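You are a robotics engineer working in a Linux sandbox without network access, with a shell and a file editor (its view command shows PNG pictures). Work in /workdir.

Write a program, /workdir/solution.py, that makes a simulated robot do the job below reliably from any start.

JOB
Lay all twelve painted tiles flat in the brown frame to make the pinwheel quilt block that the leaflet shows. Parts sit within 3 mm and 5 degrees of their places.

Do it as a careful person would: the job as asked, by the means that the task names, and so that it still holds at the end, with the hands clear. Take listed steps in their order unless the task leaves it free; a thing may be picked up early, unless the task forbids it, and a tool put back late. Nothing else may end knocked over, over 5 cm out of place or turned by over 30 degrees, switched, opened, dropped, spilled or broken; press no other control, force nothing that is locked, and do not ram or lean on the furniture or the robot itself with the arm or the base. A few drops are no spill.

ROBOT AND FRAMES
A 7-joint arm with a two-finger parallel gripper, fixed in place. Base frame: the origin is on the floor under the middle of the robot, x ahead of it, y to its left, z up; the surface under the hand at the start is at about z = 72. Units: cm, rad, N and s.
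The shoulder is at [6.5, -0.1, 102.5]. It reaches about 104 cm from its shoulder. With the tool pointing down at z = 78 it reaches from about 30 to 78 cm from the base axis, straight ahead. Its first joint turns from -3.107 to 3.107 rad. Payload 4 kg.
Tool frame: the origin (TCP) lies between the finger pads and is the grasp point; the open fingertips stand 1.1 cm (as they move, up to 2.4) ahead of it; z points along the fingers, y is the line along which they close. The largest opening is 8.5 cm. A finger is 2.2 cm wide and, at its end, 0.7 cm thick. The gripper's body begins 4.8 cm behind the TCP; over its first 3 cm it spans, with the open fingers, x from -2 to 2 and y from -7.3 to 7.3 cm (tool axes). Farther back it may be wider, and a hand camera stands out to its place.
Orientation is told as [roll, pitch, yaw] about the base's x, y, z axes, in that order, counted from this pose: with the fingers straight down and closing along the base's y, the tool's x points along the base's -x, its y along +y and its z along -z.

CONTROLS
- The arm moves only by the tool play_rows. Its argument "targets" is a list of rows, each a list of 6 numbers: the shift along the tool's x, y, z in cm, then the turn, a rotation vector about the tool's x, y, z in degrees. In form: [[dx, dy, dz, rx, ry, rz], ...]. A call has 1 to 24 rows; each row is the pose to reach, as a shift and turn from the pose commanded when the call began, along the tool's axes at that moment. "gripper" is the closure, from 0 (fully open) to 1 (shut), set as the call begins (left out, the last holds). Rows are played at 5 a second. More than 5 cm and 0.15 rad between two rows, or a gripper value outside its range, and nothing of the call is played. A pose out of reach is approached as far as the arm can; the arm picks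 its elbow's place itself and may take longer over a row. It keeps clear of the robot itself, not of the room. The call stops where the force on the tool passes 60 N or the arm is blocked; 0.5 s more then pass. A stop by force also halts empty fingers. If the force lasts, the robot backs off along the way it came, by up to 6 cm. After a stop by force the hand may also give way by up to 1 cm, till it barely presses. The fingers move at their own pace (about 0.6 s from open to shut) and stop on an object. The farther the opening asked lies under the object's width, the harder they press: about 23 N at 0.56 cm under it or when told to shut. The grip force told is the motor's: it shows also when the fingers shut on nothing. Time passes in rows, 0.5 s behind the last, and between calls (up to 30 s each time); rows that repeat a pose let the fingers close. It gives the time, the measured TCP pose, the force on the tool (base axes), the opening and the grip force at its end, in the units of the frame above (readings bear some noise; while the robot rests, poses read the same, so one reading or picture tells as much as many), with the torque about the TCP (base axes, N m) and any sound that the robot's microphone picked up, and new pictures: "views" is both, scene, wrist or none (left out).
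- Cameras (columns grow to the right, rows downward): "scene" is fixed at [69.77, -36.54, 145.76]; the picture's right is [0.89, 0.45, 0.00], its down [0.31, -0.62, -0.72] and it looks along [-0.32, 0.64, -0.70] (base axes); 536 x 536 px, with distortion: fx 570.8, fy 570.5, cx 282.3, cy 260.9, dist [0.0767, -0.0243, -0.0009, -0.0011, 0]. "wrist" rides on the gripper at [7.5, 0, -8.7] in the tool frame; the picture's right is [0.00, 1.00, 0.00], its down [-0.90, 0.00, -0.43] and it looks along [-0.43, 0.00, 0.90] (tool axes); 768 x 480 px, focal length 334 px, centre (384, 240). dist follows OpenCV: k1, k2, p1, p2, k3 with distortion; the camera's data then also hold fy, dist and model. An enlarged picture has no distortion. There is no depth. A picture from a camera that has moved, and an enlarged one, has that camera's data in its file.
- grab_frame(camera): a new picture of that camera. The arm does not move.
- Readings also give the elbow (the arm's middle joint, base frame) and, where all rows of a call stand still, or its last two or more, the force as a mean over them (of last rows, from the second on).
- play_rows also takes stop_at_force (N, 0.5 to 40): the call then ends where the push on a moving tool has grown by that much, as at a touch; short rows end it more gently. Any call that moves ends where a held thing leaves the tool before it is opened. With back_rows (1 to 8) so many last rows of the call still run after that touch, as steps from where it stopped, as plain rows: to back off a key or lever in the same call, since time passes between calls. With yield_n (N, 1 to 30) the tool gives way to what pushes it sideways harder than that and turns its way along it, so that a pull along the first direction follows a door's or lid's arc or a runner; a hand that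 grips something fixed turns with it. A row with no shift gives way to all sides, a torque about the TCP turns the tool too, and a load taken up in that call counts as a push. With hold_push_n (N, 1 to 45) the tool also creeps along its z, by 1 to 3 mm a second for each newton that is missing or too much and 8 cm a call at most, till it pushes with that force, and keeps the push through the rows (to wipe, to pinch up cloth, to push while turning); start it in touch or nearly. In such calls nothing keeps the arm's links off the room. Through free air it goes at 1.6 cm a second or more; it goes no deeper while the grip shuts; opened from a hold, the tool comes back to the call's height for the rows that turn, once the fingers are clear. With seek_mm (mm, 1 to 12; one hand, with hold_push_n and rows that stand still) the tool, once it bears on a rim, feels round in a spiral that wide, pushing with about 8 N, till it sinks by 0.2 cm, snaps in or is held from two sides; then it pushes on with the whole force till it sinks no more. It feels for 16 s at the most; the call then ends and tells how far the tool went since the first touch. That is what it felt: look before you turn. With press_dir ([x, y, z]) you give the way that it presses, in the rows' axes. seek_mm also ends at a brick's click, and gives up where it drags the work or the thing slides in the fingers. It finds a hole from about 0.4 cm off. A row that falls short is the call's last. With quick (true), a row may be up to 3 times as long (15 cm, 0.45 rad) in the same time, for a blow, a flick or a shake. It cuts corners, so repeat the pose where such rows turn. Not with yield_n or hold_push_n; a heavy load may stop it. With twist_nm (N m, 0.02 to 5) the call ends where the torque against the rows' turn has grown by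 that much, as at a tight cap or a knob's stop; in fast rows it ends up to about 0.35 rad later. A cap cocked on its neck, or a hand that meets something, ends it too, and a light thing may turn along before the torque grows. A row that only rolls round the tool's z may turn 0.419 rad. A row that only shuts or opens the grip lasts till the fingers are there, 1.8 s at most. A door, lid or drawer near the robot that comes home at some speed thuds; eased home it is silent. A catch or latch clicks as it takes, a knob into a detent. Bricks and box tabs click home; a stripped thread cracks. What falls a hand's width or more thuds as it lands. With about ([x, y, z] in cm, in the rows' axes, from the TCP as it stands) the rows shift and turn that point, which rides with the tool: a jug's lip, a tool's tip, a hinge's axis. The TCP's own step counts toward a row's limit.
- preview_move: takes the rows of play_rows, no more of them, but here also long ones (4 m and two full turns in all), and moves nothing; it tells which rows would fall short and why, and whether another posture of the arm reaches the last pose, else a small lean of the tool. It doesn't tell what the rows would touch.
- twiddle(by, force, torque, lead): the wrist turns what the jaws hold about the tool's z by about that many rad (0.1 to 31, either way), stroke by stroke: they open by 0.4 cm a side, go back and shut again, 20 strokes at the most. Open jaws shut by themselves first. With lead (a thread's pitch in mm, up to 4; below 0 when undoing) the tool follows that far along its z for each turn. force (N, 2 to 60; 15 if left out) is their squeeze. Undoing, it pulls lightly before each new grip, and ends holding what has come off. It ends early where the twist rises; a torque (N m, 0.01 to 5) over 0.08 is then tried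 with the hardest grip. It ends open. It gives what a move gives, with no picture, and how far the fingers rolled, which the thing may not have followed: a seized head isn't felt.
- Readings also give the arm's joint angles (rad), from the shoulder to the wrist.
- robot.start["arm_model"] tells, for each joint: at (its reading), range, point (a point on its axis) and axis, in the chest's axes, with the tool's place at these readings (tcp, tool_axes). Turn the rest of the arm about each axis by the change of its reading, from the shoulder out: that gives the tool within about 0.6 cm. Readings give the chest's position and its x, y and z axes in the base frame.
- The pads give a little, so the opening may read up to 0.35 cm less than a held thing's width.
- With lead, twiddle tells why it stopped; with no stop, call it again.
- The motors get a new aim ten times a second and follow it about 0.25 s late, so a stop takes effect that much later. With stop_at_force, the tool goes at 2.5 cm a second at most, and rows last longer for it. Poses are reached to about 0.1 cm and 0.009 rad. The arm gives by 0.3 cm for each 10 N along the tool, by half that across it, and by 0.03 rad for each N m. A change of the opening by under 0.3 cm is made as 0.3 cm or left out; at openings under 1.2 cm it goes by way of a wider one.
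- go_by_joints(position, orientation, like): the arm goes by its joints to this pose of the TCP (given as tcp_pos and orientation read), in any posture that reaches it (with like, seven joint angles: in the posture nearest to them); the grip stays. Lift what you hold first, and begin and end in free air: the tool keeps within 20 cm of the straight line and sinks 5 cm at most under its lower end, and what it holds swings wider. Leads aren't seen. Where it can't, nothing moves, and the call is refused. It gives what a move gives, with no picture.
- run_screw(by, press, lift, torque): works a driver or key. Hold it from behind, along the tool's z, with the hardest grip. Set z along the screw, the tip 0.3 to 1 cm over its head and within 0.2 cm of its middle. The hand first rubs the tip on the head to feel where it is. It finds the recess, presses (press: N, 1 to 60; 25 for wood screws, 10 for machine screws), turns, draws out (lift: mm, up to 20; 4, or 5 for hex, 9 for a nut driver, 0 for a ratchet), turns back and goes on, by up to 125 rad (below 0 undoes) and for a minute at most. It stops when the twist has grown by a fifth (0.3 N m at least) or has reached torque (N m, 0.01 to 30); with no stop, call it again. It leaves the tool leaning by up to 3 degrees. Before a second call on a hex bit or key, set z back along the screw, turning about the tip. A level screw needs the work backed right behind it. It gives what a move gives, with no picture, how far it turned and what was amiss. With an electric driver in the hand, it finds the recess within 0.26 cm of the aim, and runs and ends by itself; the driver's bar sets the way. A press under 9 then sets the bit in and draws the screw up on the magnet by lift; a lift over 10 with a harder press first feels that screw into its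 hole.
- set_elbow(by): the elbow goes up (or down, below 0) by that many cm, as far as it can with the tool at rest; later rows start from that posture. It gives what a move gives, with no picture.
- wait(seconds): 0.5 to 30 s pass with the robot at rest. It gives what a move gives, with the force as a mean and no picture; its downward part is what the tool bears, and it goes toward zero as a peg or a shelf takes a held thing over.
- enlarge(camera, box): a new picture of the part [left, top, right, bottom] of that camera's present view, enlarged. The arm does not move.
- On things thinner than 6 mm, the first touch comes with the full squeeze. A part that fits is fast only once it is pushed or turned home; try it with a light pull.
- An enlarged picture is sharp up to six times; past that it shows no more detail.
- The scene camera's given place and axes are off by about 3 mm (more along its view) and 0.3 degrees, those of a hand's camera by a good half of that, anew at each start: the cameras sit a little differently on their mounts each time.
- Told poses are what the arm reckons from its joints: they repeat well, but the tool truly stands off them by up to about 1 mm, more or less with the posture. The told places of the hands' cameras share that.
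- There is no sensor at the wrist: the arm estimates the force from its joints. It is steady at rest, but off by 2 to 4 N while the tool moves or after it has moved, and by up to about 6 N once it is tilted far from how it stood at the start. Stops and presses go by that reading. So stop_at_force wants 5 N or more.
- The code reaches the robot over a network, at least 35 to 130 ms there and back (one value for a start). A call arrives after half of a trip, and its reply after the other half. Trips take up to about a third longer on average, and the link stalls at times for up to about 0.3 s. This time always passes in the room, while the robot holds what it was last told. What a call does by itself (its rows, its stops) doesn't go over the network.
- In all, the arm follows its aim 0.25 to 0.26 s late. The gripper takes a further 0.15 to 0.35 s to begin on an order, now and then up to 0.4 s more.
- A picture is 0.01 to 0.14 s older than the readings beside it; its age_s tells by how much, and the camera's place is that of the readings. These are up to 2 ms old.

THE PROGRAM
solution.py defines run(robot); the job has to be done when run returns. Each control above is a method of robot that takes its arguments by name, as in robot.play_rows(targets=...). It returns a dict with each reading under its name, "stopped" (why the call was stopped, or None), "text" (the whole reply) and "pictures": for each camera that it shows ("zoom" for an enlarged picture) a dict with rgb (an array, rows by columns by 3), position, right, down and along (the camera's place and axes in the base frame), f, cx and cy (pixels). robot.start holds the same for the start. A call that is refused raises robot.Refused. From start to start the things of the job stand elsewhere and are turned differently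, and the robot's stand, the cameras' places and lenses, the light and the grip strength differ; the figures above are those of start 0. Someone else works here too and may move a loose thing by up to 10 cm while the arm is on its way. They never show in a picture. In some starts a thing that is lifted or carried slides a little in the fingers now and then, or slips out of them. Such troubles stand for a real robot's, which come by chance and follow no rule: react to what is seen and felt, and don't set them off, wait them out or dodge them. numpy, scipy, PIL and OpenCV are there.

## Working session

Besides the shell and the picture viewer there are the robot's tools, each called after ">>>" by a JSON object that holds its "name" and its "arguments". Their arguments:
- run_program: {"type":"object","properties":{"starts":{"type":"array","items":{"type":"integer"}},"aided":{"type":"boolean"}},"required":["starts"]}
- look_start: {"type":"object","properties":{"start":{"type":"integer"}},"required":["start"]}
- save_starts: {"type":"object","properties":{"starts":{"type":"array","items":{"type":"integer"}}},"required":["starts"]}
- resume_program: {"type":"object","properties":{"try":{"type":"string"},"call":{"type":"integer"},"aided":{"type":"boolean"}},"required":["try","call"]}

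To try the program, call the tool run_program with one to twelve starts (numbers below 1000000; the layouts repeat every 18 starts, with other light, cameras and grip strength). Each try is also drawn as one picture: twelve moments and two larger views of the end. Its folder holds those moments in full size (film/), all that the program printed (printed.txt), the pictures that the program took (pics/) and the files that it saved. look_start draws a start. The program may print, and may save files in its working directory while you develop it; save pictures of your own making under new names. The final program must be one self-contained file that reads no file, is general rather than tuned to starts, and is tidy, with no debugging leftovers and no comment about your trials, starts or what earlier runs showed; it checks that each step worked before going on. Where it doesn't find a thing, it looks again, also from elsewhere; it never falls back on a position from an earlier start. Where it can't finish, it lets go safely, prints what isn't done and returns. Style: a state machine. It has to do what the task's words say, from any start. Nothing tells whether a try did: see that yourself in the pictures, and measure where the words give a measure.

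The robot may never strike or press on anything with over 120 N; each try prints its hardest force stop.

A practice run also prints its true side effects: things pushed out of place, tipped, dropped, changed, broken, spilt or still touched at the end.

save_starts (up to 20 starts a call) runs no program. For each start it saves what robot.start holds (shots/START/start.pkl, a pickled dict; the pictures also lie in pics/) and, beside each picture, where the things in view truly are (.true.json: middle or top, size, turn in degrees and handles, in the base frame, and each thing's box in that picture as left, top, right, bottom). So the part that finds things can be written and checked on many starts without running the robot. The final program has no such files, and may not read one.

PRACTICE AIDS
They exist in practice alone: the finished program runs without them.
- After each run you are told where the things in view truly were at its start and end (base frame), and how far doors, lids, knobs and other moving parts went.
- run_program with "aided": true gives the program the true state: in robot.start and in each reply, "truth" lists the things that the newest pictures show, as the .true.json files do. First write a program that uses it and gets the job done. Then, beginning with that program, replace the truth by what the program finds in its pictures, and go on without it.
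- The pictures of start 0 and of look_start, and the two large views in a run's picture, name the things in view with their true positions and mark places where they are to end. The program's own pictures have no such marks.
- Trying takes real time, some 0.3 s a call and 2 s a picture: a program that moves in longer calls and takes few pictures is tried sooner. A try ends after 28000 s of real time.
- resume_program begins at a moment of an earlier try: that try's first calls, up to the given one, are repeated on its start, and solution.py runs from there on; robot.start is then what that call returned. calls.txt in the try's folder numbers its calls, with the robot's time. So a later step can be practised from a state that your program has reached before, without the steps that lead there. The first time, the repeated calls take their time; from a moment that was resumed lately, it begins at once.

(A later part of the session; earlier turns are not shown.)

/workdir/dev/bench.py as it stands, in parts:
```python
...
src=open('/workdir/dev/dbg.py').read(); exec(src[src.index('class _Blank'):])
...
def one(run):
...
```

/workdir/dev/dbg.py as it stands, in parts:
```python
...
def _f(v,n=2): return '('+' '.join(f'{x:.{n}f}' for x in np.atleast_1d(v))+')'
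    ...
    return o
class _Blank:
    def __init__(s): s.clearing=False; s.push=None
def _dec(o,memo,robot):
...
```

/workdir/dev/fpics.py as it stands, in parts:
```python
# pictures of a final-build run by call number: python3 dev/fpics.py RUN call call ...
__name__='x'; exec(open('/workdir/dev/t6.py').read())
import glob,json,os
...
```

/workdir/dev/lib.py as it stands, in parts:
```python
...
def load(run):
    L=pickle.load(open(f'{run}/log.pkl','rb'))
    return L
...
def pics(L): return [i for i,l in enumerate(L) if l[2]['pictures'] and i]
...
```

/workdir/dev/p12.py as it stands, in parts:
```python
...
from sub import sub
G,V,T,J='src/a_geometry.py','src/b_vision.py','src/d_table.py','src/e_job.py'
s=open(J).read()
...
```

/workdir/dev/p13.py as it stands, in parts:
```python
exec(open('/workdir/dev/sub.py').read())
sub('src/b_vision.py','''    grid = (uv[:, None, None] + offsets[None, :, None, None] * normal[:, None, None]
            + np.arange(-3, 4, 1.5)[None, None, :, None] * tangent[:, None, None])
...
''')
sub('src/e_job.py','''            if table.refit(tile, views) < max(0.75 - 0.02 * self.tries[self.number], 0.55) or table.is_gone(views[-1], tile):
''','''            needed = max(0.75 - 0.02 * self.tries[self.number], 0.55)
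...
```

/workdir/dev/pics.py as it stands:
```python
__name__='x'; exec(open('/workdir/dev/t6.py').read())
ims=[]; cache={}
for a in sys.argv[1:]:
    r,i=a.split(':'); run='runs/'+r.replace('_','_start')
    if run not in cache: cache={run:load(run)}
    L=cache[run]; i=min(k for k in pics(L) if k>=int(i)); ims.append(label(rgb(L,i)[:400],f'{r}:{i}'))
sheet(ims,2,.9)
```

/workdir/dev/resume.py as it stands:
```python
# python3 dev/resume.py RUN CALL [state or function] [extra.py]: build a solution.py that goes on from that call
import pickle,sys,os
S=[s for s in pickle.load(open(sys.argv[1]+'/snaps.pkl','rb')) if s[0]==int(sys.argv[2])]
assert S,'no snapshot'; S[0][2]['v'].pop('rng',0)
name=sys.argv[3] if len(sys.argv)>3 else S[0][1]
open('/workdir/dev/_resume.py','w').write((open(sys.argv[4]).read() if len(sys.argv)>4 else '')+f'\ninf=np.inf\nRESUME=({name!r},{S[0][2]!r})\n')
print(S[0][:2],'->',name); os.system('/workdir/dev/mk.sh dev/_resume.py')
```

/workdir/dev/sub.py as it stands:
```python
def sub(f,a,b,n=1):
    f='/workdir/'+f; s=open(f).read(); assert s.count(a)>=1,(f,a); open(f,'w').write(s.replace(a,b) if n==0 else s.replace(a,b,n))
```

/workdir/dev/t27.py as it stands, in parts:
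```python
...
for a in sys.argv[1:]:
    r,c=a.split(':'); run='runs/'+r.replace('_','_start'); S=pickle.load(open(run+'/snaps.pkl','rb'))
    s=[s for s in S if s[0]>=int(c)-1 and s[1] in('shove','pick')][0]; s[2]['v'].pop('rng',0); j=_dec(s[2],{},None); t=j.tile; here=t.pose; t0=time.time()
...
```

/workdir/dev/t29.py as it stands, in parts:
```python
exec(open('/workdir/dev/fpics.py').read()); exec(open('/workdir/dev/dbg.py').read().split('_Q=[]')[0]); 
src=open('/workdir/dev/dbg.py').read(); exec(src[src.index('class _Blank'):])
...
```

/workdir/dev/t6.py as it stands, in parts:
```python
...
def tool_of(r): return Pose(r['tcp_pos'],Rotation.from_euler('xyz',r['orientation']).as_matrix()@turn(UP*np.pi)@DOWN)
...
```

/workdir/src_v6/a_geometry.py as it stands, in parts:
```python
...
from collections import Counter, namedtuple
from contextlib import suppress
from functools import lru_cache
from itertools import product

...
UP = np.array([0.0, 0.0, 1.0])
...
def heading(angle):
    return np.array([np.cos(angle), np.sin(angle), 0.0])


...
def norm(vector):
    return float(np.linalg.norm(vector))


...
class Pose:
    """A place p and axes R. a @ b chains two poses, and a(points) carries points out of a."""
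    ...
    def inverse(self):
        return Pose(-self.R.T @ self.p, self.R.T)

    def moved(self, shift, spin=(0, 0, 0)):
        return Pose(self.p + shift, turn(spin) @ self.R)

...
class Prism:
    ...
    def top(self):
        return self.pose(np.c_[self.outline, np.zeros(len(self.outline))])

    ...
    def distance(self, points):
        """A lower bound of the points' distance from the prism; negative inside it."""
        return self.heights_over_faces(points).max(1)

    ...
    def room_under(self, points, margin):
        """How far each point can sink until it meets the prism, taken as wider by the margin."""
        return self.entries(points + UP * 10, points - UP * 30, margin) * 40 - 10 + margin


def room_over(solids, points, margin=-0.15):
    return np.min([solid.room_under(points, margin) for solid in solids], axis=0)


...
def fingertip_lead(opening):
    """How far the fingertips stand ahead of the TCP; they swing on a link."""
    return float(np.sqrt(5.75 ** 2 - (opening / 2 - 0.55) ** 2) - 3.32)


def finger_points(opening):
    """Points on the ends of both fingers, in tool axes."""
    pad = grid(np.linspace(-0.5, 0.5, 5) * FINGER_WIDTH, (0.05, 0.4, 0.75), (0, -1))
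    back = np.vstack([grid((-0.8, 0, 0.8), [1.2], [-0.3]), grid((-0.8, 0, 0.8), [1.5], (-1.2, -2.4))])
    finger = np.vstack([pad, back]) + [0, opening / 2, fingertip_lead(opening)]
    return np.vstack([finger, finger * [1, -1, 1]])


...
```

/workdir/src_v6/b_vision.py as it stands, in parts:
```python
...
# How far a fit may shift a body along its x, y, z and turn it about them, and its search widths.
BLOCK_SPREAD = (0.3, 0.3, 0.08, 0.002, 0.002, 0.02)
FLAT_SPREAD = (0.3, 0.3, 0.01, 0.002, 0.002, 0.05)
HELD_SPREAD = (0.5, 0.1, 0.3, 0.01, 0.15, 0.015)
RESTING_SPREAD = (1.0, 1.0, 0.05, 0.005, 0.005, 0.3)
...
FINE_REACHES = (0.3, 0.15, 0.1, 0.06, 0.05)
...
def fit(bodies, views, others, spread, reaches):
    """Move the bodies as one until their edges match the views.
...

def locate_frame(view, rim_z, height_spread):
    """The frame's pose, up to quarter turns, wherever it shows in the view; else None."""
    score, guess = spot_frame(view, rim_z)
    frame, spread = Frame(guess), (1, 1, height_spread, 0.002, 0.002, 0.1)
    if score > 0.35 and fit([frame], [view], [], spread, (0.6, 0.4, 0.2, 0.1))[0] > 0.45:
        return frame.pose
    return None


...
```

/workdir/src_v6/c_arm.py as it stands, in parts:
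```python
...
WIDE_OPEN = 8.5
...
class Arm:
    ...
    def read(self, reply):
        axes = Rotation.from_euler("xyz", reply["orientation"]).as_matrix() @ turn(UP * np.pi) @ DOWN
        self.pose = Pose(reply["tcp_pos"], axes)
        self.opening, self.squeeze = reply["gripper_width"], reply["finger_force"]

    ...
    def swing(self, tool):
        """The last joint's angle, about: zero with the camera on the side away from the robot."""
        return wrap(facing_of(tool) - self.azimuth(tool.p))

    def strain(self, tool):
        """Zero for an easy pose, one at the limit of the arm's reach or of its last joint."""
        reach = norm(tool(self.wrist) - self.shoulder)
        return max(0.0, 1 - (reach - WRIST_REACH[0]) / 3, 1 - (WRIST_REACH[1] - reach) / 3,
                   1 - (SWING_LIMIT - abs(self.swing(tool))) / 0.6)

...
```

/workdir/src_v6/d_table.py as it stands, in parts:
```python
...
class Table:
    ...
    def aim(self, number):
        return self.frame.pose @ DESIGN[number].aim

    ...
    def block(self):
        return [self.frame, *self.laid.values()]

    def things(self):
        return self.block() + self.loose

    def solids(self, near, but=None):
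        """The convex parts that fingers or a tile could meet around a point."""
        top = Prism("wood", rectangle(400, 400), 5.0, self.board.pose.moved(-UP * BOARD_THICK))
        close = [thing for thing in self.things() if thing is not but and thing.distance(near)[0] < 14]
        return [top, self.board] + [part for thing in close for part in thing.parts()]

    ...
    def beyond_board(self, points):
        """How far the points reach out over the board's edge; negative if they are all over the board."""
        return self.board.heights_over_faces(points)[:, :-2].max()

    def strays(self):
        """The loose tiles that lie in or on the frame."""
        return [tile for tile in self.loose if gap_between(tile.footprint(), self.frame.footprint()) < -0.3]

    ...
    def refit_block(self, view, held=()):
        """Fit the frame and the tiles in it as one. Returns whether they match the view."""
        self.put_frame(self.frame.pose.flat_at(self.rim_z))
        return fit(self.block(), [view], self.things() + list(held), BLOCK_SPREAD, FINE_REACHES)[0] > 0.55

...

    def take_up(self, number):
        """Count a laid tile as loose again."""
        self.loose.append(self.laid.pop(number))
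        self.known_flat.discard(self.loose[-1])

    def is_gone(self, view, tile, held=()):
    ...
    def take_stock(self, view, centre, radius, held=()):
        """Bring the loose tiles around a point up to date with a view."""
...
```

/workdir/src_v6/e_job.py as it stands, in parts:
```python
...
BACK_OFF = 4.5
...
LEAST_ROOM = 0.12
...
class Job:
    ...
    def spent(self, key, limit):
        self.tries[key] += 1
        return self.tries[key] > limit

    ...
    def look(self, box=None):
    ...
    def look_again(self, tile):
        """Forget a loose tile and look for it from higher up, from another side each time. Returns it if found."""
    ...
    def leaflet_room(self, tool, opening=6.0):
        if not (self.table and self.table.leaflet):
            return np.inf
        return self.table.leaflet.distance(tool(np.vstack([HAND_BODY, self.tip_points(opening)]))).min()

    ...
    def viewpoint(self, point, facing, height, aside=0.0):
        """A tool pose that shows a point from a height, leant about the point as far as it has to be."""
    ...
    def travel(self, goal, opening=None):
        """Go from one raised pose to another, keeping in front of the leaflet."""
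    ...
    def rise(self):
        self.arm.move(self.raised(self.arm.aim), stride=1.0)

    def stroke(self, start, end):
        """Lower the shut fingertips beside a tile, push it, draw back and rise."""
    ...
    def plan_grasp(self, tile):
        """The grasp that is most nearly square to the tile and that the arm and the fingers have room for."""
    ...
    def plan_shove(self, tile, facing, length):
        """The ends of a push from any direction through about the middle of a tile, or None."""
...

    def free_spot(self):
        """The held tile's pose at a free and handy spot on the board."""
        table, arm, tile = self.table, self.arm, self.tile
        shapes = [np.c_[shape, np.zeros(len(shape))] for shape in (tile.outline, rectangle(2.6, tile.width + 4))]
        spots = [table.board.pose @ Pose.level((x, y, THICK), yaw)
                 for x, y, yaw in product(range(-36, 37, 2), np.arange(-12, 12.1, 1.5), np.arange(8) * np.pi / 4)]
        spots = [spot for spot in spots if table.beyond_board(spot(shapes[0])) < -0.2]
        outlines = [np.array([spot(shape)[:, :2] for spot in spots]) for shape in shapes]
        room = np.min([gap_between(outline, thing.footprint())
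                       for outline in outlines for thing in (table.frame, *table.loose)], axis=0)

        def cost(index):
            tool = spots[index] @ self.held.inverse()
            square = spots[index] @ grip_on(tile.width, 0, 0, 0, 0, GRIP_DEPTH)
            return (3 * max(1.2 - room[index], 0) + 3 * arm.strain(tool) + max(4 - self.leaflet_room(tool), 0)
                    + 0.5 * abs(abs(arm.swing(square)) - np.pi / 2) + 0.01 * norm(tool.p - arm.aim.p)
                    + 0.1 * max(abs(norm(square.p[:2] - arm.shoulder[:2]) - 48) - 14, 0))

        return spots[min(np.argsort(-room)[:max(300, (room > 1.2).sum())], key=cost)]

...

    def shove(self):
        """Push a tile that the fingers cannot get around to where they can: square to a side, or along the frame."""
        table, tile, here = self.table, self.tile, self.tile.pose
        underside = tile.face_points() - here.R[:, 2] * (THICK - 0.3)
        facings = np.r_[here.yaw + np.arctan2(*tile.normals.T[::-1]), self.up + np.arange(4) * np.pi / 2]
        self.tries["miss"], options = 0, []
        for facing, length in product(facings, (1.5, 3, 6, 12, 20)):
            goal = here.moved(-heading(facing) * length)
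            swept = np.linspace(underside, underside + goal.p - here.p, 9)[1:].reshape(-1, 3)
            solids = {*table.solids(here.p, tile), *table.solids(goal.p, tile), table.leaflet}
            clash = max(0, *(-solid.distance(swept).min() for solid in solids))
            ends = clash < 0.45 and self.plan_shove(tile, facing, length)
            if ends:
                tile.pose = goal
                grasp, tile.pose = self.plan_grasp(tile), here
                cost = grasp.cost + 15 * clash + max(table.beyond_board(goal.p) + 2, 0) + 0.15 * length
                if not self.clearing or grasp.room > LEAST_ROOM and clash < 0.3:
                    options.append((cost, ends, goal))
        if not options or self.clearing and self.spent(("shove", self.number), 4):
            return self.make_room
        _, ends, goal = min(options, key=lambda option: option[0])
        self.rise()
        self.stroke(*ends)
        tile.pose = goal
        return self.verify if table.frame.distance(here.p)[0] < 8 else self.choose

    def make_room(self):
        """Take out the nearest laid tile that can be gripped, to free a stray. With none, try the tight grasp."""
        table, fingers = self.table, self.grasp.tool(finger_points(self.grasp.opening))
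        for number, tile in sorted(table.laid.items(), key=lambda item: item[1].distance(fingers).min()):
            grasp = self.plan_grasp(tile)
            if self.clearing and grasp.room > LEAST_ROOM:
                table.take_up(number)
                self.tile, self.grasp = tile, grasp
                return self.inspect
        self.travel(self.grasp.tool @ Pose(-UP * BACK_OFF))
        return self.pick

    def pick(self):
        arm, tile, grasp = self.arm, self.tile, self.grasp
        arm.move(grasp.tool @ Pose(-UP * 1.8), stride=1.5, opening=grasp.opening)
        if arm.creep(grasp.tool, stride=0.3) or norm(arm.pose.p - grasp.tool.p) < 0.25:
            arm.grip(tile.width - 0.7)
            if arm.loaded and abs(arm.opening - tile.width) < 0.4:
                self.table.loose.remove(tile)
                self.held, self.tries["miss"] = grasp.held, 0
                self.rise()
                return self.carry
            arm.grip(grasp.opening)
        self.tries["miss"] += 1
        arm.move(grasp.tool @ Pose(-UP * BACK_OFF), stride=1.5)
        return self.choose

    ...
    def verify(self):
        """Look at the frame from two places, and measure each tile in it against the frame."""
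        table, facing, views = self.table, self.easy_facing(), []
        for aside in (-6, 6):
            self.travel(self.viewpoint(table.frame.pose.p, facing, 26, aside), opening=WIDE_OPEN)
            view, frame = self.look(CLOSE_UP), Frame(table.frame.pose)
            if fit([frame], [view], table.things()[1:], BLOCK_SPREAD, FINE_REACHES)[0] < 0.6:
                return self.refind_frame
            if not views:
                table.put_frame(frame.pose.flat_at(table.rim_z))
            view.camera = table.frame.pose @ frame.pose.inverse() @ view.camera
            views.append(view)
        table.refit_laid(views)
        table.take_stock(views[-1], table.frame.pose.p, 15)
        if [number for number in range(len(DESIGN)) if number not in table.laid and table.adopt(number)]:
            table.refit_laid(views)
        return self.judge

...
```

```bash
cd /workdir && cat > dev/p14.py <<'EOF'
exec(open('/workdir/dev/sub.py').read())
sub('src/b_vision.py','''BLOCK_SPREAD = (0.3, 0.3, 0.08, 0.002, 0.002, 0.02)
''','''BLOCK_SPREAD = (0.3, 0.3, 0.08, 0.002, 0.002, 0.02)
PUSHED_SPREAD = (1.0, 1.0, 0.08, 0.002, 0.002, 0.1)
''')
sub('src/b_vision.py','''def locate_frame(''','''def fit_block(bodies, view, others):
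    """Fit the frame, alone or with its tiles, where it was; if that matches poorly, farther off. Returns the share."""
    starts = [body.pose for body in bodies]
    share = fit(bodies, [view], others, BLOCK_SPREAD, FINE_REACHES)[0]
    if share < 0.9:
        pushed = [copy(body) for body in bodies]
        for body, start in zip(pushed, starts):
            body.pose = start
        others = [other for other in others if other not in bodies] + pushed
        pushed_share = fit(pushed, [view], others, PUSHED_SPREAD, (1.0, 0.6, 0.4) + FINE_REACHES)[0]
        if pushed_share > share + 0.05:
            share = pushed_share
            for body, twin in zip(bodies, pushed):
                body.pose = twin.pose
    return share


def locate_frame(''')
sub('src/a_geometry.py','''from contextlib import suppress
''','''from contextlib import suppress
from copy import copy
''')
sub('src/d_table.py','''fit(self.block(), [view], self.things() + list(held), BLOCK_SPREAD, FINE_REACHES)[0] > 0.55''','''fit_block(self.block(), view, self.things() + list(held)) > 0.55''')
sub('src/e_job.py','''fit([frame], [view], table.things()[1:], BLOCK_SPREAD, FINE_REACHES)[0] < 0.6''','''fit_block([frame], view, table.things()[1:]) < 0.6''')
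sub('src/d_table.py','''    def take_up(self, number):
        """Count a laid tile as loose again."""
        self.loose.append(self.laid.pop(number))
        self.known_flat.discard(self.loose[-1])
''','''    def take_up(self, tile):
        """Count a tile as loose, also if it was laid."""
        self.laid = {number: other for number, other in self.laid.items() if other is not tile}
        self.loose = [other for other in self.loose if other is not tile] + [tile]
        self.known_flat.discard(tile)
''')
sub('src/e_job.py','''                table.take_up(number)
                break''','''                table.take_up(tile)
                break''')
s=open('/workdir/src/e_job.py').read()
a=s.index('    def shove(self):'); b=s.index('    def pick(self):')
s=s[:a]+'''    def shove(self):
        """Push a tile that the fingers cannot get around to where they can: square to a side, or along the frame."""
        table, tile, here = self.table, self.tile, self.tile.pose
        facings = np.r_[here.yaw + np.arctan2(*tile.normals.T[::-1]), self.up + np.arange(4) * np.pi / 2]
        options = [option for facing in facings for option in self.ways_out(tile, facing)]
        self.tries["miss"] = 0
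        if not options or self.spent(("shove", self.number), 4):
            return self.make_room
        _, ends, goal = min(options, key=lambda option: option[0])
        self.rise()
        self.stroke(*ends)
        tile.pose = goal
        return self.verify if table.frame.distance(here.p)[0] < 8 else self.choose

    def make_room(self):
        """Take away the nearest tile that can be gripped, to free this one. With none, try the tight grasp."""
        table, fingers = self.table, self.grasp.tool(finger_points(self.grasp.opening))
        others = [*table.loose, *(table.laid.values() if self.tile in table.strays() else ())]
        gaps = {tile: tile.distance(fingers).min() for tile in others if tile is not self.tile and not tile.stands}
        self.tries["shove", self.number] = 0
        for tile in sorted(gaps, key=gaps.get):
            grasp = gaps[tile] < 15 and self.plan_grasp(tile)
            if grasp and grasp.room > LEAST_ROOM:
                table.take_up(tile)
                self.tile, self.grasp, self.clearing = tile, grasp, True
                return self.inspect
        self.travel(self.grasp.tool @ Pose(-UP * BACK_OFF))
        return self.pick

'''+s[b:]
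s=s.replace('''    def free_spot(self):''','''    def ways_out(self, tile, facing):
        """The shoves from a direction that meet nothing and free a tile for the fingers, as (cost, ends, goal)."""
        table, here, sole, options = self.table, tile.pose, tile.sole(), []
        farthest = max(table.beyond_board(here.p) + 0.3, -0.5)
        for length in np.arange(1.5, 24, 1.5):
            goal = here.moved(-heading(facing) * length)
            climb = -room_over([table.leaflet, *table.solids(goal.p, tile)], sole + goal.p - here.p, -0.35).min()
            ends = climb < 0.5 and table.beyond_board(goal.p) < farthest and self.plan_shove(tile, facing, length)
            if not ends:
                break
            tile.pose = goal
            grasp, tile.pose = self.plan_grasp(tile), here
            if grasp.room > LEAST_ROOM:
                cost = grasp.cost + 10 * max(climb - 0.2, 0) + max(table.beyond_board(goal.p) + 2, 0) + 0.15 * length
                options.append((cost, ends, goal))
            if grasp.room > 0.6:
                break
        return options

    def free_spot(self):''')
s=s.replace('''            return (3 * max(1.2 - room[index], 0) + 3 * arm.strain(tool) + max(4 - self.leaflet_room(tool), 0)
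                    + 0.5 * abs(abs(arm.swing(square)) - np.pi / 2) + 0.01 * norm(tool.p - arm.aim.p)
''','''            return (3 * max(1.2 - room[index], 0) + 0.1 * max(6 - room[index], 0)
                    + 3 * arm.strain(tool) + max(4 - self.leaflet_room(tool), 0)
                    + 0.5 * abs(abs(arm.swing(square)) - np.pi / 2) + 0.01 * norm(tool.p - arm.aim.p)
''')
open('/workdir/src/e_job.py','w').write(s)
EOF
python3 dev/p14.py && cat dev/t27.py && cat > dev/t30.py <<'EOF'
# all recorded shove states: what the present planner would do
__name__='x'; exec(open('/workdir/dev/t6.py').read()); src=open('/workdir/dev/dbg.py').read(); exec(src.split('_Q=[]')[0]); exec(src[src.index('class _Blank'):])
import re
def dry(j):
    got=[]; j.rise=lambda:None; j.travel=lambda *a,**k:None; j.stroke=lambda a,b:got.append(j.table.frame.pose.R.T@(b.p-a.p))
    j.tries['shove',j.number]=0
    t0=time.process_time(); n=j.shove().__name__
    if n=='make_room': n+='>'+j.make_room().__name__
    return (_f(got[0][:2],1) if got else n), time.process_time()-t0
if sys.argv[0].endswith('t30.py'):
  for run in sys.argv[1:]:
    if not os.path.exists(run+'/snaps.pkl'): continue
    S=pickle.load(open(run+'/snaps.pkl','rb'))
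    for k,s in enumerate(S):
        if s[1]=='shove':
            s[2]['v'].pop('rng',0); j=_dec(s[2],{},None); F=j.table.frame.pose.inverse(); t=j.tile; o=F@t.pose; p0=t.pose.p
            nx=[x[1] for x in S[k+1:k+8]]; nx=[x for x in nx if x in('shove','pick','make_room','nudge','topple','press')][:1]
            old=_dec(S[k+1][2],{},None).tile.pose.p-p0 if k+1<len(S) else p0*0
            print(run[5:].replace('start',''),s[0],t.colour[0],_f(o.p,1),'t%.0f'%np.degrees(o.tilt),'old',_f((F.R@old)[:2],1),nx,'new %s %.0fs'%dry(j))
EOF
python3 dev/t30.py runs/01[7-9]_* runs/02[0-8]_*
```

```text
# what shove would do now at these inspect results: RUN:CALL ...
exec(open('/workdir/dev/bench.py').read())
for a in sys.argv[1:]:
    r,c=a.split(':'); run='runs/'+r.replace('_','_start'); S=pickle.load(open(run+'/snaps.pkl','rb'))
    s=[s for s in S if s[0]>=int(c)-1 and s[1] in('shove','pick')][0]; s[2]['v'].pop('rng',0); j=_dec(s[2],{},None); t=j.tile; here=t.pose; t0=time.time()
    g=j.plan_grasp(t); j.rise=lambda:0; E=[]; j.stroke=lambda *e:E.extend(e); nx=j.shove(); F=j.table.frame.pose.inverse()
    g2=j.plan_grasp(t)
    print(a,s[:2],t.colour,'at',F(here.p).round(1),'cost %.1f room %.2f'%(g.cost,g.room),'->',nx.__name__,F(t.pose.p).round(1),'cost %.1f room %.2f'%(g2.cost,g2.room),E and (round(Pose(R=E[0].R@DOWN).tilt,2),round(E[0].p[2]-2.4-here.p[2],2)),'%.1fs'%(time.time()-t0))
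017_1 80 b (24.4 -1.2 0.2) t49 old (-0.7 1.3) ['topple'] new make_room>inspect 18s
019_0 341 c (2.8 5.6 1.9) t17 old (-0.9 1.2) ['nudge'] new (-0.0 1.8) 0s
019_15 321 r (-11.9 -3.4 0.5) t34 old (-1.1 1.0) ['pick'] new (-5.6 5.5) 8s
019_16 667 c (3.0 1.0 0.0) t2 old (0.0 0.0) ['pick'] new make_room>inspect 0s
019_16 682 c (3.1 1.1 -0.2) t2 old (0.0 0.0) ['pick'] new make_room>inspect 0s
019_16 690 c (2.9 1.1 -0.0) t2 old (0.0 0.0) ['pick'] new make_room>inspect 0s
021_1 214 r (-4.3 2.5 0.7) t0 old (-1.1 1.0) ['shove'] new make_room>inspect 1s
021_1 228 r (-4.6 3.3 0.7) t0 old (-1.1 1.1) ['shove'] new make_room>inspect 1s
021_1 242 r (-4.8 3.7 0.7) t0 old (-2.1 2.1) [] new make_room>inspect 0s
021_1 271 r (-5.0 4.3 0.7) t0 old (-1.1 1.1) ['shove'] new make_room>inspect 0s
021_1 285 r (-5.0 4.5 0.7) t0 old (-1.1 1.1) ['shove'] new make_room>inspect 0s
021_1 299 r (-5.1 4.8 0.7) t0 old (-1.1 1.1) ['shove'] new make_room>inspect 0s
021_1 320 r (-4.7 4.6 0.7) t0 old (-1.1 1.1) ['shove'] new make_room>inspect 0s
021_1 339 r (-4.7 4.6 0.7) t0 old (-1.1 1.1) [] new make_room>inspect 0s
021_1 367 r (-4.8 4.8 0.7) t0 old (-1.1 1.1) [] new make_room>inspect 0s
021_1 437 r (-4.9 4.9 0.7) t0 old (-1.1 1.1) ['shove'] new make_room>inspect 0s
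021_1 456 r (-4.7 4.6 0.7) t0 old (-1.1 1.1) [] new make_room>inspect 0s
021_11 409 y (-1.8 -3.8 1.7) t15 old (-0.3 1.5) ['pick'] new (0.0 1.8) 1s
021_11 718 b (1.2 7.2 0.6) t2 old (0.0 -1.5) ['press'] new make_room>pick 7s
021_11 739 b (1.2 6.8 0.4) t7 old (0.0 -1.5) ['nudge'] new make_room>pick 7s
023_1 4 r (-4.4 2.5 0.7) t0 old (0.0 0.0) ['make_room'] new make_room>inspect 1s
023_1 8 b (1.3 7.2 0.7) t0 old (-0.0 -3.0) ['shove'] new make_room>inspect 0s
023_1 27 r (-4.4 2.6 0.7) t0 old (0.0 0.0) ['make_room'] new make_room>inspect 0s
023_1 51 r (-4.4 2.5 0.7) t0 old (0.0 0.0) ['make_room'] new make_room>inspect 2s
023_1 55 b (-7.2 1.2 0.7) t0 old (1.5 0.0) ['pick'] new make_room>inspect 0s
024_2 180 b (1.8 14.0 -0.4) t19 old (0.0 0.0) ['make_room'] new (22.8 -0.3) 51s
024_2 195 b (1.8 14.0 -0.4) t19 old (0.0 0.0) ['make_room'] new (22.8 -0.3) 50s
024_2 210 b (1.8 14.0 -0.4) t19 old (0.0 0.0) ['make_room'] new (22.8 -0.3) 52s
024_2 225 b (1.8 14.0 -0.4) t19 old (0.0 0.0) ['make_room'] new (22.8 -0.3) 49s
024_3 272 y (-5.7 12.8 0.2) t29 old (0.5 1.4) ['pick'] new (-9.3 0.0) 4s
024_3 309 y (-5.7 12.8 -0.0) t0 old (-1.2 -0.9) [] new (-6.3 0.0) 3s
024_3 362 y (-7.1 12.0 -0.1) t0 old (1.1 -1.1) [] new (-4.8 0.0) 4s
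024_3 457 y (-6.5 11.9 -0.0) t0 old (2.1 -2.1) [] new (-6.3 0.0) 4s
024_3 486 y (-4.7 12.1 -0.1) t0 old (-1.1 -1.1) [] new (-7.8 0.0) 4s
024_5 287 r (-14.2 -3.8 -0.1) t0 old (-1.5 0.1) ['pick'] new (-1.8 0.1) 1s
024_5 454 y (1.7 13.0 0.3) t20 old (0.0 0.0) ['make_room'] new (9.3 -0.0) 6s
024_5 462 y (1.6 13.0 0.2) t19 old (0.0 0.0) ['make_room'] new (9.3 0.0) 6s
024_5 470 y (1.7 13.0 0.3) t20 old (0.0 0.0) ['make_room'] new (9.3 0.0) 6s
024_5 478 y (1.7 13.0 0.3) t19 old (0.0 0.0) ['make_room'] new (9.3 0.0) 6s
024_8 176 b (2.9 16.2 -0.8) t0 old (0.0 0.0) ['make_room'] new (-16.8 0.0) 21s
024_8 191 b (2.8 16.1 -0.8) t0 old (0.0 0.0) ['make_room'] new (-16.8 0.0) 21s
024_8 208 b (2.9 16.1 -0.7) t0 old (0.0 0.0) ['make_room'] new (-16.8 0.0) 21s
024_8 223 b (2.9 16.1 -0.8) t0 old (0.0 0.0) ['make_room'] new (-16.8 0.0) 20s
024_8 238 b (2.9 16.1 -0.7) t0 old (0.0 0.0) ['make_room'] new (-16.8 0.0) 20s
024_8 253 b (2.8 16.2 -0.8) t0 old (0.0 0.0) ['make_room'] new (-16.8 0.0) 21s
024_8 270 b (2.8 16.2 -0.7) t0 old (0.0 0.0) ['make_room'] new (-16.8 0.0) 20s
024_8 356 r (-30.8 14.7 -0.4) t9 old (0.0 0.0) ['make_room'] new (0.0 -7.8) 3s
024_8 366 r (-31.0 15.2 -0.6) t10 old (0.0 0.0) ['make_room'] new (10.0 -4.1) 3s
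024_8 376 r (-31.2 15.6 -0.5) t7 old (0.0 0.0) ['make_room'] new (11.4 -4.7) 3s
024_8 386 r (-31.4 16.0 -0.5) t6 old (0.0 0.0) ['make_room'] new (12.7 -5.3) 3s
024_8 396 r (-31.7 16.5 -0.7) t0 old (0.0 0.0) ['make_room'] new (8.4 -4.0) 3s
024_8 502 y (-1.3 3.9 0.7) t0 old (0.0 0.0) ['make_room'] new make_room>inspect 1s
024_8 522 y (-1.4 3.9 0.7) t0 old (0.0 0.0) ['make_room'] new make_room>inspect 1s
024_8 663 y (-1.0 -12.8 0.4) t28 old (5.7 -1.8) ['pick'] new (6.0 -1.9) 6s
026_2 4 b (1.8 14.0 -0.4) t15 old (20.0 -0.2) ['pick'] new (19.8 -0.2) 47s
027_3 4 y (-5.7 12.8 -0.0) t0 old (-6.0 0.0) ['pick'] new (-6.3 0.0) 3s
028_12 232 b (12.6 1.2 0.2) t45 old (-0.0 -12.0) ['shove'] new make_room>inspect 23s
028_12 246 b (12.7 -2.7 -0.0) t0 old (-0.0 -1.5) ['pick'] new make_room>inspect 0s
028_14 391 y (0.7 -4.1 1.6) t29 old (0.6 1.4) ['nudge'] new (0.8 1.6) 2s
028_16 157 r (-3.7 -3.0 1.1) t18 old (3.0 0.5) ['pick'] new (3.3 0.5) 2s
```

```bash
cd /workdir && cat > dev/t31.py <<'EOF'
exec(open('/workdir/dev/t30.py').read())
for a in sys.argv[1:]:
    r,c=a.split(':'); S=pickle.load(open('runs/'+r.replace('_','_start')+'/snaps.pkl','rb')); s=[s for s in S if s[0]==int(c) and s[1]=='shove'][0]; s[2]['v'].pop('rng',0)
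    j=_dec(s[2],{},None); T=j.table; F=T.frame.pose.inverse(); t=j.tile; here=t.pose
    print(a,'room',j.grasp.room,'yaw',np.degrees((F@here).yaw),[(u.colour[0],_f(F(u.pose.p),1),round(np.degrees(u.pose.tilt))) for u in T.loose if norm(u.pose.p-here.p)<18],list(T.laid))
    for f in np.r_[here.yaw+np.arctan2(*t.normals.T[::-1]),j.up+np.arange(4)*np.pi/2]:
        d=-heading(f)*1.5; R=[-s_.room_under(t.sole()+d,-.35).min() for s_ in T.solids(here.p,t)]; k=int(np.argmax(R))
        print(' ',_f(F.R@d,1),'climb %.2f'%R[k],T.solids(here.p,t)[k].colour,bool(j.plan_shove(t,f,1.5)))
EOF
python3 dev/t31.py 028_12:246 028_12:232 019_15:321; python3 dev/pics.py 028_12:230 028_12:244
```

```text
028_12:246 room 0.0063424543244536835 yaw 90.09282898770167 [('c', '(15.8 -17.3 -0.3)', 16), ('b', '(12.6 -10.8 0.2)', 45), ('y', '(27.6 4.5 -0.1)', 0), ('r', '(18.4 1.2 -0.1)', 0), ('b', '(12.7 -2.7 -0.0)', 0)] [0, 1, 2]
  (-1.5 -0.0 -0.0) climb 1.25 blue False
  (0.0 -1.5 0.0) climb 2.27 blue True
  (1.5 0.0 0.0) climb 2.24 blue False
  (-0.0 1.5 -0.0) climb 2.22 blue False
  (-0.0 -1.5 0.0) climb 2.27 blue True
  (1.5 -0.0 0.0) climb 2.24 blue False
  (0.0 1.5 -0.0) climb 2.22 blue False
  (-1.5 0.0 -0.0) climb 1.25 blue False
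028_12:232 room -0.1877768637548627 yaw 90.50374308447353 [('b', '(12.6 1.2 0.2)', 45), ('y', '(27.6 4.5 -0.1)', 0), ('r', '(18.4 1.2 -0.1)', 0)] [0, 1, 2]
  (-1.5 -0.0 -0.0) climb -0.30 wood True
  (0.0 -1.5 0.0) climb -0.30 wood True
  (1.5 0.0 0.0) climb -0.30 wood False
  (-0.0 1.5 -0.0) climb -0.30 wood True
  (-0.0 -1.5 0.0) climb -0.30 wood True
  (1.5 -0.0 0.0) climb -0.30 wood False
  (0.0 1.5 -0.0) climb -0.30 wood True
  (-1.5 0.0 -0.0) climb -0.30 wood True
019_15:321 room 0.11921002449672358 yaw 45.63647014572478 [('y', '(-27.5 4.9 -0.1)', 0), ('r', '(-11.9 -3.4 0.5)', 34), ('c', '(-14.3 -15.0 -0.1)', 0)] [0, 1, 2, 3]
  (-1.1 1.0 0.0) climb -0.63 wood True
  (0.0 -1.5 -0.0) climb -0.40 brown True
  (1.5 0.0 -0.0) climb 0.55 brown True
  (-0.0 -1.5 -0.0) climb -0.40 brown True
  (1.5 0.0 -0.0) climb 0.55 brown True
  (0.0 1.5 0.0) climb -0.40 brown True
  (-1.5 -0.0 0.0) climb -0.63 wood True
```

View /workdir/dev/v.png

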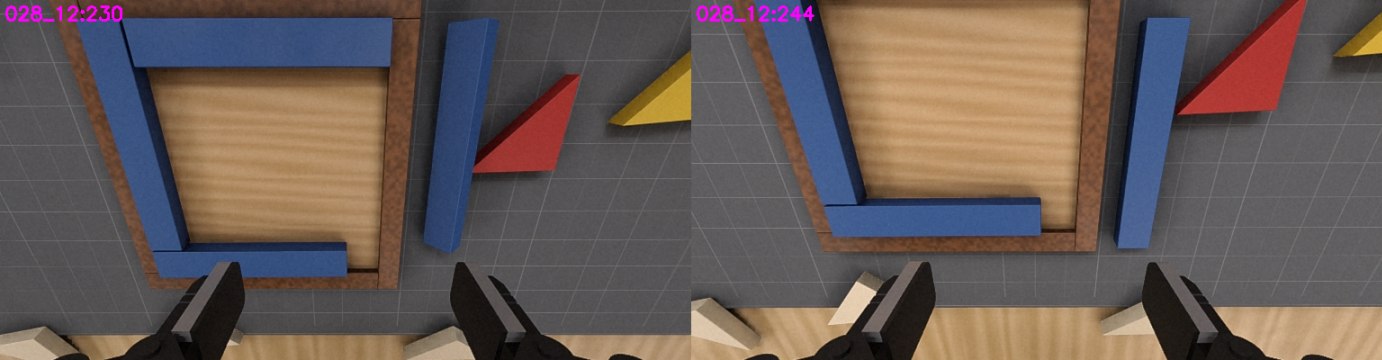

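```bash
cd /workdir && cat > dev/p15.py <<'EOF'
exec(open('/workdir/dev/sub.py').read())
sub('src/e_job.py','''        tile.pose = goal
        return self.verify if table.frame.distance(here.p)[0] < 8''','''        tile.pose = goal
        self.look_again(tile)
        return self.verify if table.frame.distance(here.p)[0] < 8''')
sub('src/e_job.py','''            if grasp.room > LEAST_ROOM:
                cost = grasp.cost + 10''','''            if grasp.room > LEAST_ROOM or here.tilt > 0.3 and not self.clearing:
                cost = grasp.cost + 10''')
sub('src/e_job.py','''        """The shoves from a direction that meet nothing and free a tile for the fingers, as (cost, ends, goal)."""
''','''        """The shoves from a direction that meet nothing and free a tile for the fingers, as (cost, ends, goal).

        A tile that leans on something may come free by falling flat.
        """
''')
sub('src/e_job.py','''        gaps = {tile: tile.distance(fingers).min() for tile in others if tile is not self.tile and not tile.stands}
        self.tries["shove", self.number] = 0
        for tile in sorted(gaps, key=gaps.get):
            grasp = gaps[tile] < 15 and self.plan_grasp(tile)
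            if grasp and grasp.room > LEAST_ROOM:
                table.take_up(tile)
                self.tile, self.grasp, self.clearing = tile, grasp, True
                return self.inspect
''','''        near = [tile for tile in others if tile is not self.tile and tile.distance(fingers).min() < 15]
        self.tries["shove", self.number] = 0
        for tile in sorted(near, key=lambda tile: tile.distance(fingers).min()):
            grasp = self.plan_grasp(tile)
            if tile.stands or grasp.room > LEAST_ROOM:
                table.take_up(tile)
                self.tile, self.grasp, self.clearing = tile, grasp, True
                return self.topple if tile.stands else self.inspect
''')
EOF
python3 dev/p15.py; sed -i 's/j.rise=lambda:None;/j.rise=lambda:None; j.look_again=lambda t:None;/' dev/t30.py
cat > dev/x_go.py <<'EOF'
def test(j):
    a=j.arm; T=j.table; a.read(a.robot.wait(seconds=.5)); a.aim=a.pose
    T.loose=[t for t in T.loose if t.colour!='yellow']
    p=np.array([47.,32,74]); j.rise(); j.travel(j.viewpoint(p,j.up,24,5),opening=WIDE_OPEN); T.take_stock(j.look(),p,16)
    j.find_frame=j.verify; j.run()
EOF
python3 dev/resume.py runs/030_start38 216 test dev/x_go.py
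```

```text
1816 solution.py
(216, 'judge') -> test
```

>>> {"name": "resume_program", "arguments": {"try": "029_start38", "call": 212, "aided": true}}

```text
start 38: the program ran to its end; ended at 652 s after 226 calls; force stops 0; side effects: none; picture: runs/032_start38/film.png
truly, at the start (base frame, cm): border strip middle [12.2, 59.9, 73.3], turned 46.0 degrees; red triangle tile middle [31.5, 53.1, 73.3], turned 91.0 degrees; cream triangle tile middle [48.8, 25.1, 73.3], turned 127.0 degrees; border strip middle [67.2, 13.9, 73.3], turned 56.0 degrees; yellow triangle tile middle [62.1, 23.3, 73.3], turned 50.0 degrees; cream triangle tile middle [8.9, 46.0, 73.6], turned 17.0 degrees; border strip middle [65.1, 0.1, 73.2], turned 72.0 degrees; red triangle tile middle [56.0, 30.4, 73.3], turned 150.0 degrees; cream triangle tile middle [29.7, 24.3, 73.4], turned -35.0 degrees; border strip middle [6.3, 67.9, 73.2], turned 137.0 degrees; yellow triangle tile middle [15.0, 53.2, 73.3], turned 130.0 degrees; cream triangle tile middle [44.8, 6.4, 73.0], turned 161.0 degrees; quilt project board middle [38.2, 36.1, 72.3], turned -45.0 degrees; block frame middle [39.6, 37.5, 73.3], turned -45.0 degrees
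truly, at the end (base frame, cm): border strip middle [33.0, 33.6, 74.1], turned 134.0 degrees; red triangle tile middle [34.8, 37.9, 74.1], turned -136.0 degrees; cream triangle tile middle [39.1, 42.0, 74.1], turned -46.0 degrees; border strip middle [45.1, 41.8, 74.1], turned 133.0 degrees; yellow triangle tile middle [38.8, 33.5, 74.1], turned -46.0 degrees; cream triangle tile middle [34.7, 37.8, 74.1], turned 43.0 degrees; border strip middle [34.9, 43.8, 74.1], turned 44.0 degrees; red triangle tile middle [43.3, 37.4, 74.1], turned 43.0 degrees; cream triangle tile middle [38.9, 33.4, 74.1], turned 133.0 degrees; border strip middle [43.2, 31.7, 74.1], turned 44.0 degrees; yellow triangle tile middle [39.2, 42.0, 74.1], turned 134.0 degrees; cream triangle tile middle [43.3, 37.7, 74.1], turned -137.0 degrees; block frame middle [39.0, 37.7, 73.3], turned -46.0 degrees; quilt project board middle [38.2, 36.1, 72.3], turned -45.0 degrees; quilt block leaflet middle [56.5, 55.5, 85.3], turned -47.0 degrees
cpu 69 {'play_rows': 479, 'grab_frame': 69}
All twelve tiles lie in their places.
```

>>> {"name": "resume_program", "arguments": {"try": "029_start38", "call": 320, "aided": true}}

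```text
start 38: the program ran to its end; ended at 772 s after 179 calls; force stops 0; side effects: none; picture: runs/033_start38/film.png
truly, at the start (base frame, cm): border strip middle [12.2, 59.9, 73.3], turned 46.0 degrees; red triangle tile middle [31.5, 53.1, 73.3], turned 91.0 degrees; cream triangle tile middle [48.8, 25.1, 73.3], turned 127.0 degrees; border strip middle [67.2, 13.9, 73.3], turned 56.0 degrees; yellow triangle tile middle [62.1, 23.3, 73.3], turned 50.0 degrees; cream triangle tile middle [8.9, 46.0, 73.6], turned 17.0 degrees; border strip middle [65.1, 0.1, 73.2], turned 72.0 degrees; red triangle tile middle [56.0, 30.4, 73.3], turned 150.0 degrees; cream triangle tile middle [29.7, 24.3, 73.4], turned -35.0 degrees; border strip middle [6.3, 67.9, 73.2], turned 137.0 degrees; yellow triangle tile middle [15.0, 53.2, 73.3], turned 130.0 degrees; cream triangle tile middle [44.8, 6.4, 73.0], turned 161.0 degrees; quilt project board middle [38.2, 36.1, 72.3], turned -45.0 degrees; block frame middle [39.6, 37.5, 73.3], turned -45.0 degrees
truly, at the end (base frame, cm): border strip middle [32.3, 33.9, 74.1], turned 133.0 degrees; red triangle tile middle [34.1, 38.3, 74.1], turned -137.0 degrees; cream triangle tile middle [38.4, 42.3, 74.1], turned -47.0 degrees; border strip middle [44.5, 42.0, 74.1], turned 132.0 degrees; yellow triangle tile middle [38.1, 33.8, 74.1], turned -47.0 degrees; cream triangle tile middle [34.1, 38.1, 74.1], turned 43.0 degrees; border strip middle [34.4, 44.2, 74.1], turned 43.0 degrees; red triangle tile middle [42.6, 37.8, 74.1], turned 42.0 degrees; cream triangle tile middle [38.2, 33.7, 74.1], turned 133.0 degrees; border strip middle [42.4, 31.9, 74.1], turned 43.0 degrees; yellow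 triangle tile middle [38.6, 42.3, 74.1], turned 132.0 degrees; cream triangle tile middle [42.5, 37.9, 74.1], turned -138.0 degrees; block frame middle [38.4, 38.0, 73.3], turned -47.0 degrees; quilt project board middle [38.2, 36.1, 72.3], turned -45.0 degrees; quilt block leaflet middle [56.5, 55.5, 85.3], turned -47.0 degrees
cpu 44 {'play_rows': 339, 'grab_frame': 54}
All twelve tiles lie in their places.
```

```bash
cd /workdir && head -32 runs/032_start38/trace.txt | cut -c1-170; echo; head -16 runs/033_start38/trace.txt | cut -c1-170; python3 dev/t30.py runs/032_* runs/033_*
```

```text
[5] verify>judge q(1.00 1.00 0.83 0.99 0.99 0.90 0.99 0.99 0.99 0.59 0.62 0.61 0.61 0.46 0.62 0.50 0.68) (-0.06 0.08 0.00) 0.1d t0.0 gaps(0.02 0.19 0.22 0.29) err(-0.03 0
[9] choose>inspect slot 7 yellow (51.8 32.0 74.0) cost 13.93
[9] inspect>shove room -0.13 cost 11.47
[13] shove>make_room 
[13] make_room>inspect 
[13] inspect>pick q1.00 err(-0.02 -0.04 0.04) dyaw -0.2 tilt 0/0 cost 0.70 rp(-0 -0) swing 0.9
[17] pick>carry w 4.18 f 19.3
[21] carry>set_aside 
   [22] stopped: stopped in row 7: the held thing left the tool; the commanded pose is now the measured one
[21] set_aside STOPPED [55.21 22.93 81.7 ] 3.24 0.1
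[23] recover>verify c c y c c
[27] verify>judge q(1.00 1.00 0.84 1.00 1.00 0.86 0.99 0.99 0.94 0.58 0.61 0.58 0.57 0.53 0.61 0.45 0.56) laid [0, 1, 2, 3, 4, 5, 6] strays []
[31] choose>inspect slot 7 yellow (51.8 32.1 74.1) cost 11.57
[31] inspect>shove room -0.14 cost 11.82
   [38] stopped: stopped in row 5: the force on the tool changed by as much as was asked; the commanded pos
[35] shove>verify 
[48] verify>judge q(1.00 0.82 0.82 0.80 0.96 0.99 0.86 0.93 0.99 1.00 0.37 0.43 0.50 0.65 0.31 0.52 0.29 0.40) laid [0, 1, 2, 3, 4, 5, 6] strays []
[52] choose>inspect slot 7 yellow (49.7 30.5 74.0) cost 16.78
[52] inspect>shove room -0.22 cost 14.23
   [59] stopped: stopped in row 11: the force on the tool changed by as much as was asked; the commanded po
[56] shove>verify 
[69] verify>judge q(1.00 1.00 0.87 0.99 0.99 0.94 0.99 0.99 0.98 0.34 0.34 0.57 0.54 0.33 0.33 0.29 0.49) laid [0, 1, 2, 3, 4, 5, 6] strays []
[73] choose>inspect slot 7 yellow (44.2 25.1 74.6) cost 0.09
[73] inspect>shove room -0.27 cost 16.05
   [80] stopped: stopped in row 4: the force on the tool changed by as much as was asked; the commanded pos
[77] shove>verify 
[90] verify>judge q(0.89 0.89 0.99 0.87 0.99 1.00 0.94 0.99 0.97 1.00 0.80 0.80 0.60 0.77 0.12 0.35 0.31 0.43) laid [0, 1, 2, 3, 4, 5, 6] strays []
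[94] choose>inspect slot 7 yellow (43.0 24.5 74.0) cost 16.86
[94] inspect>shove room -0.23 cost 14.55
[98] shove>verify 
[107] verify>judge q(0.98 0.99 0.87 1.00 0.99 0.88 0.98 0.97 0.95 0.25 0.45) laid [0, 1, 2, 3, 4, 5, 6] strays []
[111] choose>inspect slot 7 yellow (38.5 20.5 74.0) cost 0.09

[5] verify>judge q(0.62 0.81 1.00 0.84 0.99 0.99 1.00 0.98 0.99 0.99 0.41 0.47 0.44 0.44 0.35 0.44 0.35 0.59 0.28 0.52) (-0.02 0.10 0.00) -0.1d t0.0 gaps(0.01 0.19 0.19 0
[9] choose>inspect slot 7 yellow (48.3 30.2 74.7) cost 8.42
[9] inspect>shove room -0.35 cost 19.09
   [16] stopped: stopped in row 8: the force on the tool changed by as much as was asked; the commanded pos
[13] shove>verify 
[26] verify>judge q(0.97 1.00 0.79 0.80 0.99 0.99 1.00 0.92 0.99 0.96 0.32 0.40 0.45 0.56 0.29 0.48 0.31 0.47) laid [0, 1, 2, 3, 4, 5, 6] strays []
[30] choose>inspect slot 7 yellow (44.5 26.6 74.0) cost 16.80
[30] inspect>shove room -0.26 cost 15.56
   [37] stopped: stopped in row 16: the force on the tool changed by as much as was asked; the commanded po
[34] shove>verify 
[43] verify>judge q(0.99 1.00 0.86 1.00 0.99 1.00 0.98 0.98 0.92 0.44 0.42 0.25 0.43) laid [0, 1, 2, 3, 4, 5, 6] strays []
[47] choose>inspect slot 7 yellow (38.9 21.9 74.0) cost 16.16
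[47] inspect>shove room -0.24 cost 16.10
   [54] stopped: stopped in row 10: the force on the tool changed by as much as was asked; the commanded po
[51] shove>verify 
[60] verify>judge q(0.99 0.99 0.86 1.00 0.99 0.99 0.98 0.97 0.98) laid [0, 1, 2, 3, 4, 5, 6] strays []
032_38 12 y (12.5 4.8 -0.0) t0 old (0.0 0.0) ['make_room'] new make_room>inspect 1s
032_38 34 y (12.5 4.9 -0.0) t0 old (0.0 -16.5) ['shove'] new (0.0 -16.8) 3s
032_38 55 y (12.1 2.4 -0.0) t0 old (0.0 -15.0) ['shove'] new (0.0 -15.3) 4s
032_38 76 y (12.1 -5.4 -0.1) t0 old (0.0 -7.5) ['shove'] new (0.0 -7.8) 3s
032_38 97 y (12.1 -6.5 -0.0) t0 old (0.0 -6.0) ['pick'] new (0.0 -6.3) 5s
033_38 12 y (12.1 1.3 -0.1) t0 old (0.0 -13.5) ['shove'] new (0.0 -13.8) 3s
033_38 33 y (12.1 -3.6 -0.1) t0 old (0.0 -9.0) ['shove'] new (0.0 -9.3) 3s
033_38 50 y (12.1 -10.5 -0.1) t0 old (-0.0 -1.5) ['pick'] new (-0.0 -1.8) 4s
```

```bash
cd /workdir && cat > dev/t32.py <<'EOF'
exec(open('/workdir/dev/t30.py').read())
run='runs/'+sys.argv[1].replace('_','_start'); L=load(run); S=pickle.load(open(run+'/snaps.pkl','rb'))
for c in sys.argv[2:]:
    s=[s for s in S if s[0]==int(c)][0]; s[2]['v'].pop('rng',0); j=_dec(s[2],{},None); F=j.table.frame.pose.inverse()
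    print('tile',F(j.tile.top())[:,:2].round(1).tolist())
    for i in range(int(c)+1,int(c)+9):
        r=L[i][2]
        if L[i][0]=='play_rows': t=F@tool_of(r); print(' ',i,len(L[i][1]['targets']),'tip',_f(t((0,0,fingertip_lead(0)))),'x',_f(t.R[:,0],1),'F',_f(F.R@r['force'],1),(r['stopped'] or '')[:18])
    k=[k for k in pics(L) if k>int(c)+5][0]; print('  then',[(_f(F(np.array(t['centre'])),1),t['yaw']) for t in things(L,k) if 'yellow' in t['name'] and t['centre'][2]<74 or 'frame' in t['name']])
EOF
python3 dev/t32.py 032_38 34 55 76 97; python3 dev/pics.py 032_38:42 032_38:63 032_38:84 032_38:105
```

```text
tile [[10.6, 9.1], [10.2, 0.8], [14.6, 4.8]]
  35 2 tip (13.55 4.73 3.23) x (0.0 1.0 0.0) F (1.1 0.5 0.8) 
  36 3 tip (11.75 10.08 2.75) x (-0.0 1.0 -0.0) F (1.6 -2.1 -1.4) 
  37 10 tip (11.72 10.01 -1.13) x (-0.0 1.0 -0.0) F (1.8 0.0 2.0) 
  38 18 tip (11.80 6.74 -1.12) x (-0.0 1.0 -0.0) F (0.3 0.4 0.7) stopped in row 5: 
  39 2 tip (11.77 6.95 -1.07) x (-0.0 1.0 -0.0) F (1.5 0.1 0.4) 
  40 5 tip (11.80 6.89 2.73) x (-0.0 1.0 -0.0) F (1.1 -2.0 -1.1) 
  41 2 tip (11.78 6.88 2.70) x (-0.0 1.0 -0.0) F (1.3 -2.0 -1.3) 
  42 11 tip (14.06 -5.00 15.16) x (-1.0 0.2 -0.0) F (0.6 0.4 0.1) 
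  then [('(10.0 2.2 -0.8)', 90.0), ('(0.0 0.0 -0.8)', -45.0)]
tile [[10.0, 6.5], [10.0, -1.8], [14.2, 2.4]]
  56 2 tip (13.19 2.31 3.24) x (-0.0 1.0 0.0) F (3.5 1.1 -0.4) 
  57 3 tip (12.42 6.40 2.73) x (0.0 1.0 0.0) F (1.7 1.1 -0.3) 
  58 10 tip (12.40 6.31 -1.12) x (-0.0 1.0 0.0) F (0.8 1.4 1.0) 
  59 18 tip (12.39 -1.99 -1.05) x (-0.0 1.0 0.0) F (1.5 -0.1 -1.0) stopped in row 11:
  60 2 tip (12.37 -1.75 -1.07) x (-0.0 1.0 0.0) F (2.1 -0.6 -0.3) 
  61 5 tip (12.38 -1.75 2.70) x (-0.0 1.0 0.0) F (0.5 0.1 -1.5) 
  62 2 tip (12.37 -1.76 2.67) x (-0.0 1.0 0.0) F (0.6 -0.1 -1.5) 
  63 12 tip (11.76 -19.67 15.21) x (-1.0 0.1 -0.0) F (-1.4 2.8 0.9) 
  then [('(9.6 -5.6 -0.8)', 89.0), ('(-0.4 -0.0 -0.8)', -46.0)]
tile [[10.1, -1.2], [10.0, -9.5], [14.2, -5.4]]
  77 2 tip (13.22 -5.43 3.29) x (-0.0 1.0 0.0) F (1.3 1.4 1.0) 
  78 3 tip (11.42 -0.41 2.72) x (0.0 1.0 -0.0) F (2.2 1.7 1.5) 
  79 10 tip (11.43 -0.38 -1.11) x (0.0 1.0 -0.0) F (0.6 0.9 -0.6) 
  80 16 tip (11.44 -1.49 -1.00) x (0.0 1.0 -0.0) F (0.7 0.4 -0.4) stopped in row 4: 
  81 2 tip (11.46 -1.25 -1.10) x (0.0 1.0 -0.0) F (0.6 0.0 -0.1) 
  82 5 tip (11.41 -1.27 2.67) x (0.0 1.0 -0.0) F (2.6 2.9 -1.1) 
  83 2 tip (11.41 -1.28 2.65) x (0.0 1.0 -0.0) F (2.6 2.9 -1.1) 
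  84 12 tip (13.00 -5.92 15.13) x (-1.0 0.1 -0.0) F (3.2 1.4 -0.3) 
  then [('(10.1 -6.4 -0.8)', 89.0), ('(0.0 0.1 -0.8)', -46.0)]
tile [[10.0, -2.3], [10.0, -10.6], [14.2, -6.5]]
  98 2 tip (13.24 -6.42 3.25) x (0.0 1.0 0.0) F (0.9 1.2 -0.1) 
  99 3 tip (12.40 -2.43 2.70) x (-0.0 1.0 -0.0) F (1.0 -0.1 0.5) 
  100 10 tip (12.45 -2.46 -1.14) x (0.0 1.0 -0.0) F (1.5 1.2 1.3) 
  101 16 tip (12.47 -8.82 -1.11) x (0.0 1.0 -0.0) F (4.1 2.7 0.5) 
  102 2 tip (12.41 -8.58 -1.12) x (0.0 1.0 -0.0) F (2.1 -0.1 0.1) 
  103 5 tip (12.44 -8.57 2.74) x (0.0 1.0 -0.0) F (0.6 0.7 -2.2) 
  104 2 tip (12.43 -8.58 2.71) x (0.0 1.0 -0.0) F (0.6 0.7 -2.2) 
  105 11 tip (10.98 -19.52 15.25) x (-1.0 0.2 -0.0) F (1.9 0.4 -0.3) 
  then [('(9.8 -12.2 -0.8)', 89.0), ('(-0.1 -0.1 -0.8)', -46.0)]
```

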